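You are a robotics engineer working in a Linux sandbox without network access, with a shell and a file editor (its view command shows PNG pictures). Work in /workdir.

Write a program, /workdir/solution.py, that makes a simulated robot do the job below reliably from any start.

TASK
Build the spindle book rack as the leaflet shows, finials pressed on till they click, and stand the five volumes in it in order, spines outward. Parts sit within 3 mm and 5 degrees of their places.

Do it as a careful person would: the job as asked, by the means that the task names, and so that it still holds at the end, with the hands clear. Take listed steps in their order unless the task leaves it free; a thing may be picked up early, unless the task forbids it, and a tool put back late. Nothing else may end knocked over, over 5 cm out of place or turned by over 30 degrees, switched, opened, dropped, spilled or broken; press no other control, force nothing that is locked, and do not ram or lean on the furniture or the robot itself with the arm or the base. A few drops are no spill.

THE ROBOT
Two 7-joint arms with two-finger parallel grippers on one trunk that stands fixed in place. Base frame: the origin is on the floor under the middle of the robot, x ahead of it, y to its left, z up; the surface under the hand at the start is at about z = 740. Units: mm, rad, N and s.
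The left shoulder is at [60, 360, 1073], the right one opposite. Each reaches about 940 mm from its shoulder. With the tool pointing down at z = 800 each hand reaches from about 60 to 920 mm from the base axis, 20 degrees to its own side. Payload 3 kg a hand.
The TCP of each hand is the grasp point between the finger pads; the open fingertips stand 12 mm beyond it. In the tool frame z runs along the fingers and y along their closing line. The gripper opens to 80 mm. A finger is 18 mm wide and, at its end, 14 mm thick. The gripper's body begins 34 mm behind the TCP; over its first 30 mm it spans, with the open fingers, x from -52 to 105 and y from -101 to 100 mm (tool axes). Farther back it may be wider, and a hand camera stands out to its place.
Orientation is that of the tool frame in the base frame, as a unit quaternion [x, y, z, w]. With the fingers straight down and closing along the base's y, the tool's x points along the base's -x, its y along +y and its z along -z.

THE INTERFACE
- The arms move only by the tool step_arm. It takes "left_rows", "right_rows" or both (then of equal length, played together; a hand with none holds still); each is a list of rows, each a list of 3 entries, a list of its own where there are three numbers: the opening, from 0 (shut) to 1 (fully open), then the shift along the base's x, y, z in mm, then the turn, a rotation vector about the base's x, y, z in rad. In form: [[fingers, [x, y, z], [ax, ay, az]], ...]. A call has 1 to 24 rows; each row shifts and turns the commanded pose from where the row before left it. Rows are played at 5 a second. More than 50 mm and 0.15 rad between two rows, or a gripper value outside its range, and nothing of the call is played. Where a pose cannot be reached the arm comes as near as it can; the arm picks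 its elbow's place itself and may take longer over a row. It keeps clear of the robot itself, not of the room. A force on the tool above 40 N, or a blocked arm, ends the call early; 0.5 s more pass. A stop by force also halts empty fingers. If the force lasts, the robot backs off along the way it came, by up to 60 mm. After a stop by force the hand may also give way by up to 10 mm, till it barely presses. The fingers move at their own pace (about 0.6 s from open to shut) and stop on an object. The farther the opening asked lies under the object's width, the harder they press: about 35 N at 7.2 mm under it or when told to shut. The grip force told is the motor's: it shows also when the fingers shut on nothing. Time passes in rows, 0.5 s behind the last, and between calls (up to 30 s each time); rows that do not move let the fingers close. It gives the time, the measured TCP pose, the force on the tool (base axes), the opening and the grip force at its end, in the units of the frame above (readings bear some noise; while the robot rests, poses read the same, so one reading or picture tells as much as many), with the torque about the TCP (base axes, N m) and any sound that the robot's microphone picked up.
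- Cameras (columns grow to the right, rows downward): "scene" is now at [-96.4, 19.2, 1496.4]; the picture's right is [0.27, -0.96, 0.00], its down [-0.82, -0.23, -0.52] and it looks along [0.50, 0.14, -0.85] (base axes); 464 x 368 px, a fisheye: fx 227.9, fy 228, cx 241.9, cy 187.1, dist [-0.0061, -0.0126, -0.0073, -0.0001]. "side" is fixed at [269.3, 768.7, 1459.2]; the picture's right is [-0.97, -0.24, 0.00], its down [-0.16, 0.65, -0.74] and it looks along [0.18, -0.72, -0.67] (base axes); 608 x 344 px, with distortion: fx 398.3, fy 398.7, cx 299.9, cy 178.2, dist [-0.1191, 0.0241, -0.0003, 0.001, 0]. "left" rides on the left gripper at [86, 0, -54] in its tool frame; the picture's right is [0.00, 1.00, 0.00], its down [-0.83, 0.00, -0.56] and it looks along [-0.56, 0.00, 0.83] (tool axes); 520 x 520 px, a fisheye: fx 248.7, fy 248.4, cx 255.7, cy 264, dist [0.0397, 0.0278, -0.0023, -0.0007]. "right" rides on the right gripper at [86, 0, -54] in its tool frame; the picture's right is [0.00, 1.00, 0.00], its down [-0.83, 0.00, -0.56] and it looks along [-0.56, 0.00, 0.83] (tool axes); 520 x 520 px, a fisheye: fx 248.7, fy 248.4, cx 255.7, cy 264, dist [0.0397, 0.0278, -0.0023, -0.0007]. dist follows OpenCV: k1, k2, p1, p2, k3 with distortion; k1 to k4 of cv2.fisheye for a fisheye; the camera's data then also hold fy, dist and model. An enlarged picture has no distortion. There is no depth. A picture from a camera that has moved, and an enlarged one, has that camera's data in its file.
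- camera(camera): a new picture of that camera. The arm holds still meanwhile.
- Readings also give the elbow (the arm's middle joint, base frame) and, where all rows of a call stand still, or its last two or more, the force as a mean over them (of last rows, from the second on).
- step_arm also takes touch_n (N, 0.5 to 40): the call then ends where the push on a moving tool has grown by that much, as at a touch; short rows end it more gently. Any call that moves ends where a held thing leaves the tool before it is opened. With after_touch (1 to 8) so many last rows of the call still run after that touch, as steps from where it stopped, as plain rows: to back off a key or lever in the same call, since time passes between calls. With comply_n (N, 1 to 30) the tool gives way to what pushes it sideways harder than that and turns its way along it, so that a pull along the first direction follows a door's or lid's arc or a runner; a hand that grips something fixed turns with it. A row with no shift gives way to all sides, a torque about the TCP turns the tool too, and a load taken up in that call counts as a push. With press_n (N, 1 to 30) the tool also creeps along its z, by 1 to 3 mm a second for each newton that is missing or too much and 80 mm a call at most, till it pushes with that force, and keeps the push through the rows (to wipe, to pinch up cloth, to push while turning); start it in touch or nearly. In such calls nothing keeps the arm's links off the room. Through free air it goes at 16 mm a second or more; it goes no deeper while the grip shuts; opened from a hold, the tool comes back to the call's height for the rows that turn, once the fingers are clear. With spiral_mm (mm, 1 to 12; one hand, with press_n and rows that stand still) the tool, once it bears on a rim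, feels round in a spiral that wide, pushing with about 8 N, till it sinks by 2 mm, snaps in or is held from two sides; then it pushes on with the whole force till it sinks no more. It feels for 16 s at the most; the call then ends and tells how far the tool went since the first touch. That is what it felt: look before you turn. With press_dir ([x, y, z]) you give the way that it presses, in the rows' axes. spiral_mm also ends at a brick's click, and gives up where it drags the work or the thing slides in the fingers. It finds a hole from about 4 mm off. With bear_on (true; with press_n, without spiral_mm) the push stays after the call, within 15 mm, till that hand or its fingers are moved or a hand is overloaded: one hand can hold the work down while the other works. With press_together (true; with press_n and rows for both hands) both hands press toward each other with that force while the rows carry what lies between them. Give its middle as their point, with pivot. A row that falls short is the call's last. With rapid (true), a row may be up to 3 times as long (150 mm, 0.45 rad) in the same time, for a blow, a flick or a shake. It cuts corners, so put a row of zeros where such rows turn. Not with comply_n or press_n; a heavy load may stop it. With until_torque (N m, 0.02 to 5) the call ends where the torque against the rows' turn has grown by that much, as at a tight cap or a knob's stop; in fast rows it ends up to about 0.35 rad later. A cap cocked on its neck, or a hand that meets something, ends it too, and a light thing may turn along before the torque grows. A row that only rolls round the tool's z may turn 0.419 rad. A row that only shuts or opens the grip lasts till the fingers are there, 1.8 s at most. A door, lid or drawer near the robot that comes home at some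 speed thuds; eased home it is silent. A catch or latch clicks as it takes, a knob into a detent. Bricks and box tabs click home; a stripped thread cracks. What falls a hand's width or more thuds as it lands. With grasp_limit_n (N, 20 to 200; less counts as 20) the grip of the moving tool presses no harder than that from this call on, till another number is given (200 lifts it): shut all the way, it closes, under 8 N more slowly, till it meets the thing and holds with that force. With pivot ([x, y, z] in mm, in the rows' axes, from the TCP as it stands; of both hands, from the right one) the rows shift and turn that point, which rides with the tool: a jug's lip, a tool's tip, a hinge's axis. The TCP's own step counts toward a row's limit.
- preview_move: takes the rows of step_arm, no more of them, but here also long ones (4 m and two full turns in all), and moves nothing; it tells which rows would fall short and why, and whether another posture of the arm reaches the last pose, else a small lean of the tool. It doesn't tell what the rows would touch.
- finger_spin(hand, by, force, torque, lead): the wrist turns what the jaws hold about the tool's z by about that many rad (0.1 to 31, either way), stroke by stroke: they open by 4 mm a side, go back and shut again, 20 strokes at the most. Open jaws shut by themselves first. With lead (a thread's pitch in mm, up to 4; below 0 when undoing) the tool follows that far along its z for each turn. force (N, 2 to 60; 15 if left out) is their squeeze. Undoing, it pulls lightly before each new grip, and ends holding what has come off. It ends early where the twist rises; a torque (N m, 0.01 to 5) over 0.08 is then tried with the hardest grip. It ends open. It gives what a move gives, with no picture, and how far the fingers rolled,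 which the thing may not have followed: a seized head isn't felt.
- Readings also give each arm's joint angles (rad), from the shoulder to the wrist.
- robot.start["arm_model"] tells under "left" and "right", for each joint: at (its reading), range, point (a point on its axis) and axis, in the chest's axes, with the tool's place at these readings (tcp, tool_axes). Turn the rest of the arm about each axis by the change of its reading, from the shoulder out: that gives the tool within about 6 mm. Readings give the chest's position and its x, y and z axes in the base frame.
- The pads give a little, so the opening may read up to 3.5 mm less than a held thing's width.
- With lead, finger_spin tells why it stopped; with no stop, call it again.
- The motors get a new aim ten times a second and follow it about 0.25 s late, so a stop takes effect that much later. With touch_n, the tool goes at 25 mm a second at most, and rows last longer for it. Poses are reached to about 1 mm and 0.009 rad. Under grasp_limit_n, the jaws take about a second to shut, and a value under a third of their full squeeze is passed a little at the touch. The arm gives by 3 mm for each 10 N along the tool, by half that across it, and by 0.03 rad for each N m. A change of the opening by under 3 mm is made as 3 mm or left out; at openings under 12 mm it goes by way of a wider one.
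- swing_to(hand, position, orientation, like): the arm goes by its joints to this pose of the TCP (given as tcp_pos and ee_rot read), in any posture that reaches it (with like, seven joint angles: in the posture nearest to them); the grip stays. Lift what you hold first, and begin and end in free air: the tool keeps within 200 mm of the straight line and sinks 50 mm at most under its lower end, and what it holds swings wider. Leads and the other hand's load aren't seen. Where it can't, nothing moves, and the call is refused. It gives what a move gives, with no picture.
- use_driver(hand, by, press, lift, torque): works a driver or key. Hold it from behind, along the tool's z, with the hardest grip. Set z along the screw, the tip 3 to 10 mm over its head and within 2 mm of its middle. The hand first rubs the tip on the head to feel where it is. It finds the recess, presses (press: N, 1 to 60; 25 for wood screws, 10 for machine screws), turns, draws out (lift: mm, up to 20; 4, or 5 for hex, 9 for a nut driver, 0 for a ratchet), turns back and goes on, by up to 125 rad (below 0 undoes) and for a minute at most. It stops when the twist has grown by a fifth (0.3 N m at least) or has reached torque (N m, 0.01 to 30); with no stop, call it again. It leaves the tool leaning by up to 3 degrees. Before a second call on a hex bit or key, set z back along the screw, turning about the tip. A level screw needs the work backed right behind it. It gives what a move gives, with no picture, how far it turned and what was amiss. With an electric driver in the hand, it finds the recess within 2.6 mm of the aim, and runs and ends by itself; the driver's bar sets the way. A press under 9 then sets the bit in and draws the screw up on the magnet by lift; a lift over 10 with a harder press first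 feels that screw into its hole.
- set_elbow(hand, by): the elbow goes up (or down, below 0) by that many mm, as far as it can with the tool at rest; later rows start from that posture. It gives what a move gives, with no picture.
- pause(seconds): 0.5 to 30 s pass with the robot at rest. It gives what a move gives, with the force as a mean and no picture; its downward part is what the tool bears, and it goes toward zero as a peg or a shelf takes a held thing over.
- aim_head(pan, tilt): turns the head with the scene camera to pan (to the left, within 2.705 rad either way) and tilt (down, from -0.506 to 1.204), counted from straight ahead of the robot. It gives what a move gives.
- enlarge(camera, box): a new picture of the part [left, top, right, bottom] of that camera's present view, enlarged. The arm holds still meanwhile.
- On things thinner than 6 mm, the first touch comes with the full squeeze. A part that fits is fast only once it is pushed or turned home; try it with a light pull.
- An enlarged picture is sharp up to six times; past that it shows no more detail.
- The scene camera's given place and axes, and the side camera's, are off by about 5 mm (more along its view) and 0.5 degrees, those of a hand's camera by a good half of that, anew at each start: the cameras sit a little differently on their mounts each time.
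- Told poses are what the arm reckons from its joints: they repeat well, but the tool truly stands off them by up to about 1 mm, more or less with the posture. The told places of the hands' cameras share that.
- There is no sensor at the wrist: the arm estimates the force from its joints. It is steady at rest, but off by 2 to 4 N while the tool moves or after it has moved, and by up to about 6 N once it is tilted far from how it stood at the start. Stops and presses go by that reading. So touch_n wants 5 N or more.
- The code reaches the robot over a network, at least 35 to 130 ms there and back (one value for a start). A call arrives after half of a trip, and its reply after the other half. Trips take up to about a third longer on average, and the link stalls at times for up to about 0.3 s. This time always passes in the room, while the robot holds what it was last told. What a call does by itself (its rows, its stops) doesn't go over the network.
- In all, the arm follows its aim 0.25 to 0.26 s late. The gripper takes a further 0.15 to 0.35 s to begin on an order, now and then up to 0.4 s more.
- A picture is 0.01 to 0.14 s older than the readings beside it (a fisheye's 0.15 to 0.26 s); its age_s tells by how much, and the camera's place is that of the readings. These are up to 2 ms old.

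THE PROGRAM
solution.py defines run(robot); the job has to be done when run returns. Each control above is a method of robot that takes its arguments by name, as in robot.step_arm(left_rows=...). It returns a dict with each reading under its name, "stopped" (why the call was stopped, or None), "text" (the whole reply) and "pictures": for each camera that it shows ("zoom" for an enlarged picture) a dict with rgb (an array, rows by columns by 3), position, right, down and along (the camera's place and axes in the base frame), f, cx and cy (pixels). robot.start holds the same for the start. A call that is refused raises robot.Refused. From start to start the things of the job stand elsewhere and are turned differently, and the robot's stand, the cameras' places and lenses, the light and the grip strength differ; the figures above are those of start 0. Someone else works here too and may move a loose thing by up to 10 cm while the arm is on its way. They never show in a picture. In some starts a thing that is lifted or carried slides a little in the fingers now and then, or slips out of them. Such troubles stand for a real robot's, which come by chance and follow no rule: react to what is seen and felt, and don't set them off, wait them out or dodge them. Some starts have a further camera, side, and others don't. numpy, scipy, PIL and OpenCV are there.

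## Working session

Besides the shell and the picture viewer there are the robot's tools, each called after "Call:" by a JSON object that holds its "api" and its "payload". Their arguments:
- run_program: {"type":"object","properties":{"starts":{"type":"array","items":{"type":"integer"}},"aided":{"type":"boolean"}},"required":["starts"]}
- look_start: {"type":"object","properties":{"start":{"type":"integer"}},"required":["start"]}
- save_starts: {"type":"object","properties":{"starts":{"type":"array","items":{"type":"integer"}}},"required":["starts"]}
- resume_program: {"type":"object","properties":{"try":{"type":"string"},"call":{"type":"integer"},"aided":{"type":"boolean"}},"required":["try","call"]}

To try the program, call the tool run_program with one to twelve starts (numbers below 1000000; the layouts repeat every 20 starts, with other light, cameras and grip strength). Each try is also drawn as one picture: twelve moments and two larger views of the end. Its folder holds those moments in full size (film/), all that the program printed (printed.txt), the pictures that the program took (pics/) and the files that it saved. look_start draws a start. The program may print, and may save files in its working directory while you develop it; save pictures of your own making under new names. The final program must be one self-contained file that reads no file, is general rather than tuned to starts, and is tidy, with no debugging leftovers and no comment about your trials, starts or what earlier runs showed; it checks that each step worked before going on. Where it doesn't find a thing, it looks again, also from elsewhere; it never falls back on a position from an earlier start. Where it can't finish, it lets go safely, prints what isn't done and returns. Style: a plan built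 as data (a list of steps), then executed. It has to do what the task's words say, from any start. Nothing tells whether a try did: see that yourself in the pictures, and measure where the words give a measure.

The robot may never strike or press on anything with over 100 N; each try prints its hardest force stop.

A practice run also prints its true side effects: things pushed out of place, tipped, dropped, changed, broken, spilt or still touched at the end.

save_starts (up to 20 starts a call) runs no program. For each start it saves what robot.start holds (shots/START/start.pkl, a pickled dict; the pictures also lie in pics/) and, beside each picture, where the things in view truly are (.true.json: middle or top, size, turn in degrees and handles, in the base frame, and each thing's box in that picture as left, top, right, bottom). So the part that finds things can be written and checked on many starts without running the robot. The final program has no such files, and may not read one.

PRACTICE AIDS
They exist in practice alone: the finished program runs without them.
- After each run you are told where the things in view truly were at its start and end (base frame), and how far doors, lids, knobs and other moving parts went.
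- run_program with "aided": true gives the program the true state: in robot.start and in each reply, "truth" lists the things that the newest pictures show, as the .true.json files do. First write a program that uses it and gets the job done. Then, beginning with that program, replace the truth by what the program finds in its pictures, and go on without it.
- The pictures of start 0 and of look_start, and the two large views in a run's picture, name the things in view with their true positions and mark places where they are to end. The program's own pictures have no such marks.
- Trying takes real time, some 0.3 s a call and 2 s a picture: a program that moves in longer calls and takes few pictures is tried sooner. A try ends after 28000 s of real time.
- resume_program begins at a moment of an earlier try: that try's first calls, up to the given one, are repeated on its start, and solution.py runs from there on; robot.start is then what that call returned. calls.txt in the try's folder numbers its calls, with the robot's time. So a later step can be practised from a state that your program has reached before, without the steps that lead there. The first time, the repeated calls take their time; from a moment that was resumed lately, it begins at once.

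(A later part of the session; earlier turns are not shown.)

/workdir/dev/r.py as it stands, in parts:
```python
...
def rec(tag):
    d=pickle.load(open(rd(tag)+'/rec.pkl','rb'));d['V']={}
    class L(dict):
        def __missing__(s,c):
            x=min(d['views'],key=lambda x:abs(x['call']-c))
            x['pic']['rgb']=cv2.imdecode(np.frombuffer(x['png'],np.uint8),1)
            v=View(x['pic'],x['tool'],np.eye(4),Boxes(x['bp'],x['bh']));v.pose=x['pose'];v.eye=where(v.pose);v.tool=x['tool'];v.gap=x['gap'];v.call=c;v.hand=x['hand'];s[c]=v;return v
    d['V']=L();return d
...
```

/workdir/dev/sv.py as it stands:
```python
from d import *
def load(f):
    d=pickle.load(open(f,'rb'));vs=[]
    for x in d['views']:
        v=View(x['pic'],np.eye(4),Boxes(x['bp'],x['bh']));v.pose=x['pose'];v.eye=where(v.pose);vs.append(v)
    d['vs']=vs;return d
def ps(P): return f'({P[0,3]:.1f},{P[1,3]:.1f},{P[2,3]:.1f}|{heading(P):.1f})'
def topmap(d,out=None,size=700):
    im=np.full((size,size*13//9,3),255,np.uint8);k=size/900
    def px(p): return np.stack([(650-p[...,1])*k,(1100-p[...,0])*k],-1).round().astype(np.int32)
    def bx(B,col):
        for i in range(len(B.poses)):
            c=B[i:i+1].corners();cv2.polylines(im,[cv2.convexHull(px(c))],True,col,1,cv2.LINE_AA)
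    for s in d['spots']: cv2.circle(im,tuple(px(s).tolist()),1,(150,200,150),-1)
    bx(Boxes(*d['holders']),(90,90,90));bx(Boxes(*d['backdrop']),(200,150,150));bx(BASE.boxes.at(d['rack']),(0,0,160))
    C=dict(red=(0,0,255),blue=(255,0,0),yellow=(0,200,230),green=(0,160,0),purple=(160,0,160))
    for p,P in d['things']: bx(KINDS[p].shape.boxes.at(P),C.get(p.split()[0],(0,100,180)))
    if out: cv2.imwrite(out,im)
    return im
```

```bash
cd /workdir; awk '/#1143 install/,/#1348 install/' runs/085_start440/log.txt | grep -v "re_rack\|lift_elbow\|swing_back" | cut -c1-200 | head -50; dev/py - <<'EOF'
from t1 import *
d=rec('085_start440')
print([(x['call'],x['hand'][0]) for x in d['views'] if 1140<x['call']<1275])
EOF
```

```text
#1143 install front right finial
 #1143 grasp finial(341.6,84.3,749.1|47.6) Way[left c6.8 [323.0, 75.0, 755.0] yaw-154 lean[-1.0, 53.0] rel0.0]
  resting @1154 s0.75 d[-0.0, -0.4, 1.3] r[0.8, 0.0, 0.0]
  resting @1154 s0.68 d[0.0, -1.0, 0.6] r[-3.9, 0.0, 0.2]
  resting @1154 s0.38 d[0.1, 1.3, 2.5] r[10.6, 0.0, -0.6]
  _finial @1154 s0.75 d[-0.0, -0.4, 1.3] r[0.8, 0.0, 0.0]
  -> None gap17.6 
 #1158 bring left front right finial
   #1161 step_arm {} STOP stopped in row 24 (left hand): the held thing left the tool; the commanded pose is now the measured one SOUND thud heard: thud
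stopped in row 24 (left hand
  !! the finial slipped out of the jaws
 !! the finial slipped out of the jaws
#1161 recover 2
   #1162 pause {'seconds': 0.5} STOP None SOUND thud heard: thud
 #1171 watch_rack right
  -> True  
 #1173 search finial(364.9,116.4,902.9|-140.2) 190
  #1194 find_fallen (.,.)
   -> M(472.8,273.1,747.3|0.2) s0.32t10 M(436.9,163.6,830.5|0.3) s0.27t8 M(459.5,257.5,769.2|-143.4) s0.26t93  
  search @1219 s0.09 d[-4.7, 3.4, 5.2] r[-4.4, 6.5, 0.0]
 #1219 look_round
#1271 install front right finial
 !! no finial is to be seen
#1271 recover 3
 #1278 watch_rack right
  -> True  
 #1280 search finial(364.9,116.4,902.9|-140.2) 110
  #1301 find_fallen (.,.)
   -> M(458.6,82.1,845.8|-6.1) s0.27t92 M(473.5,81.4,842.0|-179.8) s0.26t81 M(438.9,81.2,832.7|-0.2) s0.25t9  
 #1301 look_round
#1348 install front right finial
[(1143, 'r'), (1154, 'l'), (1173, 'r'), (1182, 'r'), (1186, 'r'), (1190, 'r'), (1194, 'r'), (1203, 'l'), (1207, 'l'), (1215, 'l'), (1219, 'l'), (1228, 'r'), (1233, 'r'), (1237, 'r'), (1241, 'r'), (1245, 'r'), (1249, 'r'), (1259, 'l'), (1263, 'l'), (1267, 'l'), (1271, 'l')]
```

```bash
cd /workdir; dev/py dev/r.py 085_start440 1173n 1182n 1190n 1203n 1259n 1271n; ls runs/085_start440/film
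```

```text
00_0s.png
01_78s.png
02_187s.png
03_308s.png
04_603s.png
05_924s.png
06_1265s.png
07_1729s.png
08_2359s.png
09_2758s.png
10_3224s.png
11_3455s.png
```

View /workdir/tmp/o.png

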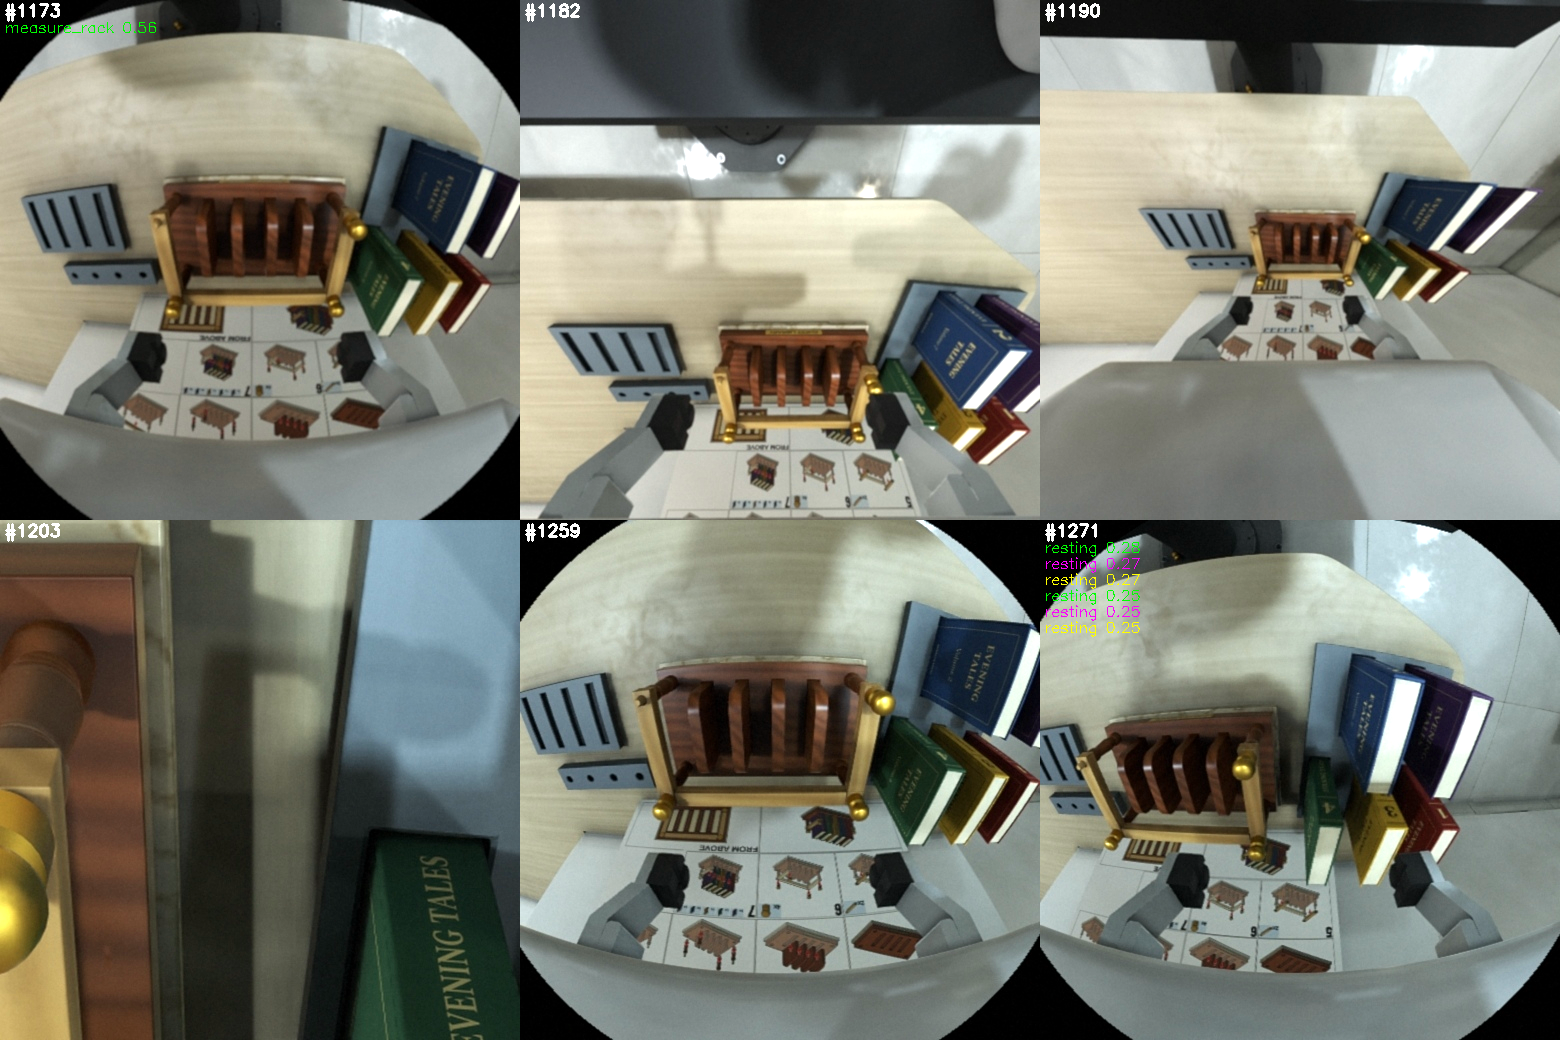

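```bash
cd /workdir && cat dev/src/60_job.py
```

```text
# ---------------------------------------------------------------- doing the job

TRIES = 16


class Job:
    def __init__(self, robot):
        self.robot = robot
        self.hands = [Hand(robot, "right"), Hand(robot, "left")]
        self.world = World()

    # ------------------------------------------------------------ moving

    def straighten(self, hand):
        """Brings an arm whose elbow has strayed back into its usual posture, as far as there is room for that."""
        if hand.strays():
            hand.lift_elbow()
        if hand.strays():
            body, obstacles = hand.body(), self.world.obstacles(hand.load)
            up = shift(z=max(0.0, CLEAR_HEIGHTS[1] - body.lowest(hand.pose)))
            swing = up @ hand.kinematics.forward(np.linspace(hand.angles, hand.posture(), 12))[0]
            if body.gaps(swing, obstacles).min() > 30 and hand.reaches([up @ hand.pose]):
                hand.line(up @ hand.pose)
                hand.swing_back()

    def move(self, hand, goal):
        """Brings the hand to goal by a free way."""
        for legs in routes(self.world, hand, goal):
            if len(legs) == 1 or hand.reaches(*legs):
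                break
        else:
            hand.give_up(goal, f"the {hand.name} hand finds no free way")
        stopped = (hand.play([pose for leg in legs[:-1] for pose in leg + leg[-1:]])
                   or distance(hand.pose, goal) + angle(hand.pose, goal) > 3 and not hand.feel_to(goal, 20, 12, 3))
        if stopped:
            hand.give_up(goal, f"the {hand.name} hand was stopped on its way", 5)

    def park(self, hand):
        if distance(hand.pose, hand.home) > 20:
            self.straighten(hand)
            self.move(hand, hand.home)
            self.straighten(hand)

    def travel(self, hand, goal):
        """Brings the hand to goal, with the other one out of its way."""
        self.park(self.hands[hand is self.hands[0]])
        self.straighten(hand)
        self.move(hand, goal)

    def look_from(self, hand, x, y, z):
        self.travel(hand, hand.upright_at((x, y, z)))
        return hand.look()

    # ------------------------------------------------------------ looking round

    def find_base(self):
        hand = self.hands[0]
        for x, y in ((400, -40), (520, 60), (400, 200), (520, -200)):
            found = find_rack(self.world, [self.look_from(hand, x, y, 1080)], WHOLE_TABLE, 2.5)
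            if found.support > SEEN:
                self.world.rack = found.pose
                return
        raise Trouble("the base is not to be seen")

    def calibrate(self, hand):
        x, y, _ = where(self.world.rack)
        station = hand.upright_at((min(x - 60, 620), y, 980))
        base_views, finger_views = [], []
        for roll, opening in ((0, 80), (80, 24), (160, 52)):
            hand.set_fingers(opening)
            self.travel(hand, station @ turn(Z, hand.side * roll))
            base_views.append(hand.look(BASE.boxes.grown(15).at(self.world.rack).corners()))
            finger_views.append((hand.look(fingers(hand.gap)[::3].grown(8).at(hand.pose).corners()), hand.gap))
        found = calibrate_camera(hand, self.world.rack, base_views, finger_views)
        if found.support < 0.65:
            raise Trouble(f"the {hand.name} camera could not be calibrated")
        self.world.rack = found.pose

    def tour(self, hand):
        """Views of the hand's side of the table."""
        x, y, _ = where(self.world.rack)
        hand.set_fingers(80)
        stations = ([(-20, 20), (-130, 90), (-10, 260), (-240, 150)] if hand.side > 0 else
                    [(-20, -20), (-130, -90), (-10, -250), (-20, -440), (-200, -420), (-240, -150)])
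        return [self.look_from(hand, x + dx, y + dy, 1000) for dx, dy in stations]

    def survey(self):
        world = self.world = World()
        self.find_base()
        tours = []
        for hand in self.hands:
            self.calibrate(hand)
            tours.append(self.tour(hand))
        right, left = tours
        for part in ("divider", "spindle"):
            world.things += [Thing(part, pose) for pose in find_holder(world, right, part)]
        world.things += name_volumes(world, left, find_holder(world, left, "volume"), table_tint(world, left))
        find_backdrop(world, right[:3] + left[:2])
        find_missing(world, right + left)
        find_spots(world, right + left, table_tint(world, right + left))

    def look_round(self):
        """Checks all that is known of the loose parts, and looks for those that are missing."""
        world = self.world
        views = [view for hand in self.hands for view in self.tour(hand)]
        for thing in world.lying():
            found = fit(thing.kind.shape, thing.pose, views, (1.5, 1.5, 1.5, 1, 1, 1), world.screens(thing))
            if found.support < GLIMPSED:
                world.lose(thing)
        find_missing(world, views)

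    def views_of(self, boxes):
        """Enlarged views of what lies in these boxes, from several sides."""
        x, y, _ = boxes.middle()
        hand, views = self.hands[bool(y > self.world.rack[1, 3])], []
        hand.set_fingers(80)
        for dx, dy in ((-60, 0), (30, -110), (90, 0), (30, 110)):
            with contextlib.suppress(Trouble):
                self.travel(hand, hand.upright_at((min(x + dx, self.world.leaflet[0, 3] - 70), y + dy, 1010)))
                views.append(hand.look(boxes.corners()))
        if len(views) < 2:
            raise Trouble("the hand does not get a view")
        return views

    def examine_rails(self):
        """Finds out which way round each loose short rail lies."""
        for thing in self.world.loose("short rail"):
            if not thing.examined:
                found = match_short_rail(thing.pose, self.views_of(thing.boxes.grown(12)), self.world.screens(thing))
                self.confirm(thing, found)
                thing.examined = True

    def confirm(self, thing, found):
        """Takes a thing to lie as it was found, unless it is not to be seen there."""
        unmoved = distance(found.pose, thing.pose) < 2.5
        if found.support < (GLIMPSED if unmoved or self.world.over_rack(thing) else SEEN):
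            self.world.lose(thing)
            raise Trouble(f"the {thing.part} is not where it was")
        thing.pose = found.pose

    def search(self, lost, reach):
        """Looks for a lost part within reach of where it was, and makes sure of it from close by."""
        world, shape = self.world, lost.kind.shape
        low, high = around(shift(*lost.boxes.middle()), reach)
        views = self.views_of(Boxes.spanning((low[0], high[0], low[1], high[1], TABLE, TABLE + 90)))
        for thing in world.loose():
            if world.lodged(thing) and length(thing.boxes.middle()[:2] - lost.boxes.middle()[:2]) < 120:
                find_leaning(world, views, thing)
        for match in find_fallen(world, views, lost.kind, (low, high))[:3]:
            if match.support > 0.3:
                close = self.views_of(shape.boxes.grown(12).at(match.pose))
                found = best(match_fallen(shape, match.pose @ guise, close, world.screens(), doubt)
                             for guise in lost.kind.guises() for doubt in (0.3, 1))
                new = not world.knows(lost.kind, found.pose)
                if new and found.support > GLIMPSED and world.holds_up(shape.boxes, found, 4):
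                    return world.add(lost.part, levelled(shape, found.pose))

    def recover(self, count):
        """Gets the hands clear after a trouble, and finds out how things stand."""
        world = self.world
        for hand in self.hands:
            hand.settle()
            if hand.dropped():
                hand.load.pose = hand.load_pose()
                world.lose(hand.load)
                hand.load = None
            if not hand.load and hand.opening == 0:
                hand.set_fingers(hand.gap + Grip.play)
            if hand.body().gaps(hand.pose, world.obstacles(hand.load))[0] < 10:
                hand.rise(LOOK_RISE)
        if len(world.spots) and not any(hand.load for hand in self.hands):
            with contextlib.suppress(Trouble):
                self.travel(self.hands[0], self.hands[0].upright_at((*where(world.rack)[:2] - (70, 0), 1020)))
                self.watch_rack(self.hands[0])
            for thing in world.lost[::-1]:
                if world.missing(thing.part):
                    self.search(thing, 110 + 40 * (count % 3))
            if any(map(world.missing, KINDS)):
                self.look_round()
            world.lost = [thing for thing in world.lost if world.missing(thing.part)]

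    def attempt(self, step, *arguments):
        """Does a step of the plan; after a trouble it takes stock and tries again, content with less and less room."""
        urgency = 0
        for hand in self.hands:
            hand.setbacks.clear()
        for count in range(TRIES):
            for hand in self.hands:
                hand.clearance = np.interp(urgency, (2, 6), (2, -1))
            try:
                if count:
                    self.recover(count - 1)
                return step(self, *arguments)
            except (Trouble, self.robot.Refused) as trouble:
                urgency += 3 if isinstance(trouble, Cramped) else 1
                if count == TRIES - 1:
                    raise

    # ------------------------------------------------------------ taking and leaving

    def sight(self, hand, thing):
        """Measures a thing from close by."""
        shape, screens = thing.kind.shape, self.world.screens(thing)
        views = [hand.look(thing.boxes.grown(12).corners())]
        if shape is FINIAL and thing.pose[2, 2] < 0.7:
            self.confirm(thing, match_finial(thing.pose, views, screens))
        else:
            self.confirm(thing, match_resting(shape, levelled(shape, thing.pose), views, screens))

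    def approach(self, thing, way, opening):
        """Brings the hand close over a thing, and gives the way's tool pose for where the thing is then seen."""
        hand, planned = way.hand, thing.pose
        hand.set_fingers(opening)
        if thing.kind.shape is LONG_RAIL:
            self.travel(hand, hand.framing(above(way.tool, 2 * LOOK_RISE), thing.boxes.corners()))
            self.sight(hand, thing)
            self.move(hand, above(way.tool, 2 * LOOK_RISE))
        else:
            self.travel(hand, above(way.tool, LOOK_RISE))
            self.sight(hand, thing)
        tool = thing.pose @ inverse(planned) @ way.tool
        if distance(tool, way.tool) > 5 or angle(tool, way.tool) > 12:
            raise Trouble(f"the {thing.part} lies otherwise than it did")
        hand.line(above(tool, 25))
        return tool

    def grasp(self, thing, way):
        """Shuts the jaws on a thing where it stands."""
        hand, thing.pose = way.hand, way.target
        tool = self.approach(thing, way, way.grip.width + way.grip.play)
        if not hand.feel_to(tool, 8, 8, 4 - hand.clearance):
            hand.give_up(tool, f"the fingers met something on their way to the {thing.part}", 3)
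        hand.width = way.grip.width
        hand.set_fingers(0)
        if not -3.5 < hand.gap - hand.width < 2:
            self.world.lose(thing)
            hand.give_up(tool, f"the jaws missed the {thing.part}", 3)

    def take(self, thing, way):
        hand = way.hand
        self.grasp(thing, way)
        miss = inverse(hand.pose) @ thing.pose @ way.grip.pose
        miss = frame(where(miss) * (1, 0, 1), spin(rotvec(miss[:3, :3]) * Y))  # the jaws square the rest
        hand.load, hand.held, hand.knocked = thing, miss @ inverse(way.grip.pose), False
        hand.source = Way(0.0, hand, tool=hand.pose, target=thing.pose)
        if hand.line(above(hand.pose, 25), 8):
            raise Trouble(f"the {thing.part} did not come along")

    def let_go(self, hand):
        thing = hand.load
        thing.pose, hand.load = hand.load_pose(), None
        hand.set_fingers(hand.width + LEAVE_PLAY)
        hand.rise(max(LOOK_RISE, thing.boxes.corners()[:, 2].max() + 10 - fingers(hand.gap).lowest(hand.pose)))
        return thing

    def set_down(self, way):
        hand = way.hand
        self.travel(hand, shift(z=25) @ way.tool)
        hand.look()
        hand.line(shift(z=-1) @ way.target @ inverse(hand.held), 4, touch_n=6)
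        thing = self.let_go(hand)
        thing.pose = way.target
        self.sight(hand, thing)

    def relocate(self, thing, take, leave):
        self.take(thing, take)
        self.set_down(leave)

    def empty_hands(self):
        for hand in self.hands:
            if hand.load:
                self.set_down(hand.source)

    # ------------------------------------------------------------ the rack

    def measure_rack(self, views, about=np.eye(4), enough=0.33):
        """Fits the rack to the views, most closely at the pose about in its own frame; gives whether it is there."""
        world = self.world
        firm = [seat for seat in SEATS if seat not in VOLUME_SEATS]
        start = shift(z=TABLE - world.rack[2, 3]) @ world.rack @ about
        found = fit(world.rack_shape(firm).at(inverse(about)), start, views, (2, 2, 0.6, 0, 0, 0.8),
                    world.screens(BASE, *map(world.seated, firm)))
        if found.support > enough:
            world.move_rack(found.pose @ inverse(about))
        return found.support > enough

    def watch_rack(self, hand):
        """Looks whether the rack stands where it stood, and else for where it has gone."""
        world, before = self.world, self.world.rack
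        views = [hand.look()]
        if not self.measure_rack(views, enough=SEEN):
            found = find_rack(world, views, around(before, 130))
            for dx, dy in ((-130, 0), (-40, 100), (-40, -100)):
                if found.support < (GLIMPSED if distance(found.pose, before) < 5 else SEEN):
                    views.append(self.look_from(hand, *where(before)[:2] + (dx, dy), 1080))
                    found = find_rack(world, views, around(before, 130))
            if found.support < GLIMPSED:
                raise Trouble("the rack is not to be seen")
            if distance(found.pose, before) + angle(found.pose, before) > 6:
                world.move_rack(found.pose)
            self.measure_rack(views)
        return len(views) == 1 and distance(before, world.rack) < 5 and angle(before, world.rack) < 2

    def draw_rack(self, goal):
        world = self.world
        way = way_to_draw(world, self.hands, goal)
        if way.cost == np.inf:
            raise Cramped("there is no room for the fingers behind the base")
        hand, hook = way.hand, inverse(world.rack) @ way.tool
        hand.set_fingers(80)
        self.travel(hand, shift(z=100) @ way.tool)
        if not self.watch_rack(hand):
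            raise Trouble("the rack is not where it was")
        self.move(hand, shift(z=25) @ world.rack @ hook)
        if not hand.feel_to(world.rack @ hook, 5, 8, 4):
< truncated lines 317-390 >
... self.hands, thing):
            way = way_to_push(world, self.hands, thing)
            if way.cost < np.inf:
                self.push(thing, way)
        take, leave = detour(world, later, self.hands, thing, seat)
        if take.cost < np.inf:
            self.relocate(thing, take, leave)
        return take.cost < np.inf

    def clear(self, goal):
        """Moves the loose parts that the rack will run into on its way to goal, or hide there."""
        world = self.world
        for thing in 2 * world.lying():
            seat = first_seat(world, thing)
            later = world.before(seat, goal, thing)
            in_path = BASE.boxes.gaps(rack_path(world.rack, goal), thing.boxes).min() < 10
            now, then = (take_costs(some, self.hands, thing, [thing.pose])[0] for some in (world, later))
            if in_path or then >= max(8, now + 2):
                self.put_within_reach(thing, later, seat)

    def make_room(self):
        """Sees to it that the hands will have room at every seat and every loose part."""
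        self.empty_hands()
        self.examine_rails()
        for _ in range(4):
            goal = roomy_pose(self.world, self.hands)
            self.clear(goal)
            if distance(goal, self.world.rack) < 1:
                return
            self.draw_rack(goal)

    # ------------------------------------------------------------ fitting the parts

    def fetch(self, seat):
        """Takes a part for this seat, first of all one that lies on the rack, and gives the hand that holds it."""
        world = self.world
        self.examine_rails()
        things = [thing for thing in world.loose(seat.part) if world.over_rack(thing)]
        if not things and not shortlist(lambda hand: ways_to_seat(world, hand, seat), self.hands):
            self.make_room()
        things = things or world.loose(seat.part)
        if not things:
            raise Trouble(f"no {seat.part} is to be seen")
        for _ in range(5):
            way, thing = min(((direct_way(world, self.hands, thing, seat), thing) for thing in things),
                             key=lambda pair: pair[0].cost + world.place_in_line(pair[1]))
            if way.cost < np.inf:
                self.take(thing, way)
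                return way.hand
            if not (any(self.put_within_reach(thing, world, seat) for thing in things) or any(map(self.tip, things))):
                break
        rack = world.rack
        with contextlib.suppress(Cramped):
            if any(thing in world.lying() for thing in things):
                self.make_room()
        for thing in things if distance(rack, world.rack) < 5 else ():
            self.stir(thing)
            if 0.1 < thing.pose[2, 2] < 0.99:  # what leans may have slid down since it was seen
                world.lose(thing)
        raise Cramped(f"the {seat.part} cannot be got at")

    def bring(self, hand, seat):
        """Carries the load to above its seat, and gives the way to let it down."""
        world, thing = self.world, hand.load
        for _ in range(3):
            way = cheapest(ways_to_seat(world, hand, seat, thing, [Grip(inverse(hand.held), hand.width)]))
            if way.cost == np.inf:
                self.empty_hands()
                raise Cramped(f"there is no room for the hand at the {seat.name}")
            way.target = inverse(world.rack) @ way.target
            height = max(CLEAR_HEIGHTS[seat in VOLUME_SEATS] - hand.body().lowest(way.tool), thing.kind.mouth + 25)
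            self.travel(hand, shift(z=height) @ way.tool)
            if self.watch_rack(hand):
                return way
        raise Trouble("the rack does not stay in its place")

    def over(self, hand, way, height):
        """The tool's pose that holds the load that far over its seat."""
        return shift(z=height) @ self.world.rack @ way.target @ inverse(hand.held)

    def misplacement(self, hand, way):
        """The load's pose, counted from its seat."""
        return inverse(self.world.rack @ way.target) @ hand.load_pose()

    def look_at_mouth(self, hand, way):
        kind = hand.load.kind
        return hand.look(kind.shape.boxes.grown(14).at(self.world.rack @ way.target @ shift(z=kind.mouth)).corners())

    def measure_pin(self, views, seat):
        """Shifts the rack to where the views show the pin of this finial's seat; gives whether they do."""
        world = self.world
        found = fit(PIN, world.rack @ seat.pose, views, (2.5, 2.5, 1, 0, 0, 0))
        if found.support > GLIMPSED:
            world.move_rack(found.pose @ inverse(seat.pose))
        return found.support > GLIMPSED

    def aim(self, hand, seat, way):
        """Brings the load squarely over the mouth of its seat."""
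        world, mouth = self.world, hand.load.kind.mouth
        self.move(hand, self.over(hand, way, mouth + 16))
        sides = []
        if seat in RAIL_SEATS + FINIAL_SEATS:
            for aside in (-25, 25):
                pose = self.over(hand, way, mouth + 16) @ shift(y=aside)
                if hand.body().gaps(pose, world.obstacles(hand.load))[0] > 6:
                    hand.line(pose)
                    sides.append(self.look_at_mouth(hand, way))
            hand.line(self.over(hand, way, mouth + 16))
        for height in (8, 5, 5):
            views = sides + [self.look_at_mouth(hand, way)]
            if not (self.measure_pin(views, seat) if seat in FINIAL_SEATS else self.measure_rack(views, seat.pose)):
                raise Trouble("the rack is not where it was")
            error = self.misplacement(hand, way)
            if height == 5 and length(error[:2, 3]) < 0.8 and angle(error, np.eye(4)) < 1.2:
                break
            hand.line(self.over(hand, way, mouth + height))

    def slot(self, hand, way):
        """Feels a divider into its slot, and gives whether it went in. It is tipped for the near corner of its foot to
        enter first, and that is drawn to the slot's end before the far corner follows."""
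        place = self.world.rack @ way.target
        near = -np.sign(place[0, 1])
        stages = [(41.5, 18, 4), (41.5, 12, 4), (47.5, 12, 4), (47, 11, 0), (45.3, 8, 0), (45, way.release, 0)]
        path = [step for a, b in zip(stages, stages[1:]) for step in np.linspace(a, b, 4, endpoint=False)] + stages[-1:]
        from_corner = shift(y=-near * 45) @ inverse(hand.held)
        for aside in (0, 1.3, -1.3, 2.6, -2.6):
            tools = [place @ shift(aside, near * y, z) @ turn(X, -near * tilt) @ from_corner for y, z, tilt in path]
            hand.line(tools[0])
            hand.play(tools[1:], touch_n=10)
            if hand.pose[2, 3] - tools[-1][2, 3] < 3.5:
                hand.knocked |= hand.pose[2, 3] - tools[-1][2, 3] > 1.5
                return True
        return False

    def insert(self, hand, way):
        """Feels the load into its seat, and gives whether it went in. A rail may tip in the jaws instead. Once a short
        one is on both pins it is drawn outward and to the front, for the lap joint's shoulders to pass each other."""
        kind, outward = hand.load.kind, np.sign(way.target[0, 3])
        drawn = self.world.rack[:2, :2] @ (2 * outward, -2.3) * (kind.shape is SHORT_RAIL)
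        for aside in [(0, 0)] + [far * side[:2] for far in (1.5, 3) for side in (X, -X, Y, -Y)]:
            target = shift(*aside) @ self.over(hand, way, 0)
            hand.line(shift(z=kind.mouth + 2) @ target)
            heights = np.linspace(kind.mouth, way.release, 7)
            hand.play([shift(*drawn * (z < 11.5), z) @ target for z in heights], touch_n=14)
            if kind.shape in (LONG_RAIL, SHORT_RAIL):
                hand.knocked = True
                self.look_at_mouth(hand, way)
            error = self.misplacement(hand, way)
            highest = apply(error, [-56 * X, 56 * X])[:, 2].max()
            if highest < max(0.6 * kind.mouth, way.release + 3.5) and angle(error, np.eye(4)) < 3.5:
                return True
        return False

    def shelve(self, hand, way):
        """Feels a volume into its bay and lets it down, leaning it for the finger to get past the one to its left."""
        mouth = hand.load.kind.mouth
        for aside in (0, 2, -2, 4, -4):
            place = self.world.rack @ way.target @ shift(aside)
            hand.line(place @ shift(z=mouth + 2) @ inverse(hand.held))
            if not hand.line(place @ shift(z=26) @ inverse(hand.held), 4, touch_n=10):
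                break
            hand.rise(5)
        else:
            return False
        for lean in (1, 2):
            tool = place @ shift(-0.4 * lean) @ turn(Y, lean) @ inverse(hand.held)
            hand.line(shift(z=24) @ tool)
            hand.line(shift(z=0.5) @ tool, 4, touch_n=8)
            if hand.pose[2, 3] - tool[2, 3] < 5:
                break
        return True

    def push_on(self, hand, way):
        """Feels a finial onto its pin along the camera's line of sight, pushes it home and gives whether it went on."""
        mouth, target = hand.load.kind.mouth, self.over(hand, way, 0)
        sight = unit(np.cross(target[:3, 1], Z))
        for off in (0, 1.3, -1.3, 2.6, -2.6, 3.9, -3.9):
            tool = shift(*off * sight) @ target
            hand.line(shift(z=mouth + 3) @ tool)
            hand.line(tool, 2, touch_n=7)
            if hand.pose[2, 3] - target[2, 3] < 3.2:
                hand.line(shift(z=-11) @ tool, 1.5, touch_n=28)
                return True
            hand.rise(target[2, 3] + mouth + 3 - hand.pose[2, 3])
        return False

    def inspect(self, hand, seat):
        """The pose of the part in this seat, counted from its place; None if it is not seen there."""
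        world, thing = self.world, self.world.seated(seat)
        view = hand.look(thing.kind.shape.boxes.grown(25).at(thing.pose).corners())
        self.measure_rack([view], seat.pose)
        if seat in VOLUME_SEATS:
            found = fit(thing.kind.shape, thing.pose, [view], (1.5, 3, 1, 0.5, 1.5, 1), world.screens(thing))
        else:
            found = refit(thing.kind.shape, thing.pose, [view], (1.5, 3, 3, 3, 3, 1), [shift(z=z) for z in (0, 6, 12)],
                          world.screens(thing))
        return inverse(thing.pose) @ found.pose if found.support > GLIMPSED else None

    def place(self, seat):
        """Puts a part into this seat, and gives whether it plainly sits right. A lap joint hides that from view, and
        a divider that met something may have tipped in its slot."""
        if any(hand.load and hand.load.part != seat.part for hand in self.hands):
            self.empty_hands()
        hand = next((hand for hand in self.hands if hand.load), None) or self.fetch(seat)
        clicks = hand.clicks
        lower = {DIVIDER: self.slot, FINIAL: self.push_on}.get(hand.load.kind.shape, self.insert)
        lower = self.shelve if seat in VOLUME_SEATS else lower
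        for _ in range(2):
            way = self.bring(hand, seat)
            self.aim(hand, seat, way)
            if lower(hand, way):
                break
            hand.rise(20)
        else:
            self.empty_hands()
            raise Trouble(f"the {seat.name} does not go in")
        thing = self.let_go(hand)
        thing.seat, thing.pose = seat, self.world.rack @ seat.pose
        plain = {"divider": not hand.knocked, "short rail": False, "finial": hand.clicks > clicks}.get(seat.part, True)
        return plain and seat.holds(self.inspect(hand, seat))

    def press(self, seat):
        """Presses a part home with the shut fingers. Gives how much too high it is felt to sit, and how it is seen."""
        world, thing = self.world, self.world.seated(seat)
        way = way_to_press(world, self.hands, thing)
        if way.cost == np.inf:
            raise Cramped(f"there is no room to press on the {seat.name}")
        hand, tool = way.hand, inverse(world.rack) @ way.tool
        hand.set_fingers(0)
        self.travel(hand, shift(z=LOOK_RISE) @ way.tool)
        self.watch_rack(hand)
        self.move(hand, shift(z=LOOK_RISE) @ world.rack @ tool)
        self.inspect(hand, seat)
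        tool = world.rack @ tool
        hand.line(shift(z=20) @ tool)
        hand.line(shift(z=-14) @ tool, 2, touch_n=32 if seat in FINIAL_SEATS else 12)
        felt = hand.pose[2, 3] - tool[2, 3]
        hand.line(shift(z=LOOK_RISE) @ tool)
        return felt, self.inspect(hand, seat)

    def install(self, seat):
        """Sees to it that this seat has its part, and that the part sits right."""
        world = self.world
        if not world.seated(seat) and self.place(seat):
            return
        thing, (felt, seen) = world.seated(seat), self.press(seat)
        if -6 < felt < 2.8 and (seat not in VOLUME_SEATS or seen is None or seat.holds(seen)):
            return
        if felt <= -6 or seen is None:
            world.lose(thing)
            raise Trouble(f"the {seat.name} is not in its place")
        if seat not in FINIAL_SEATS or length(seen[:2, 3]) > 7:  # pulling at a finial on its pin would wreck the rack
            thing.seat, thing.pose, thing.examined = None, thing.pose @ seen, False
        raise Trouble(f"the {seat.name} does not sit right")

    def dig_out(self, thing):
        """Gets a thing that lies in the rack back onto the table, and first the fitted parts that are in the way.
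        One that is due next and can be taken is left there."""
        world = self.world
        out = blockers(world, self.hands, thing)
        due = next(seat for seat in SEATS if not world.seated(seat))
        for part in out + [thing] if out or thing.part != due.part else ():
            self.empty_hands()
            seat, part.seat = part.seat or first_seat(world, part), None
            if not self.put_within_reach(part, world.before(seat, world.rack, part), seat):
                self.stir(part)
                raise Cramped(f"the {part.part} cannot be got out of the rack")

    def build_up_to(self, seat):
        """Fills this seat, and before it those whose parts had to come out again."""
        world = self.world
        for thing in world.loose():
            if world.over_rack(thing) and not any(thing is hand.load for hand in self.hands):
                self.dig_out(thing)
        for due in SEATS[:SEATS.index(seat) + 1]:
            if due is seat or not world.seated(due):
                self.install(due)

    def withdraw(self):
        self.empty_hands()
        for hand in self.hands:
            self.park(hand)

    def abandon(self):
        """Puts any load back, or else down on what lies under it, and takes the hands away."""
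        with contextlib.suppress(Trouble, self.robot.Refused):
            self.attempt(Job.withdraw)
        for hand in self.hands:
            with contextlib.suppress(Trouble, self.robot.Refused):
                if hand.load:
                    hand.line(shift(z=TABLE - hand.body().lowest(hand.pose)) @ hand.pose, 5, touch_n=6)
                    self.let_go(hand)
```

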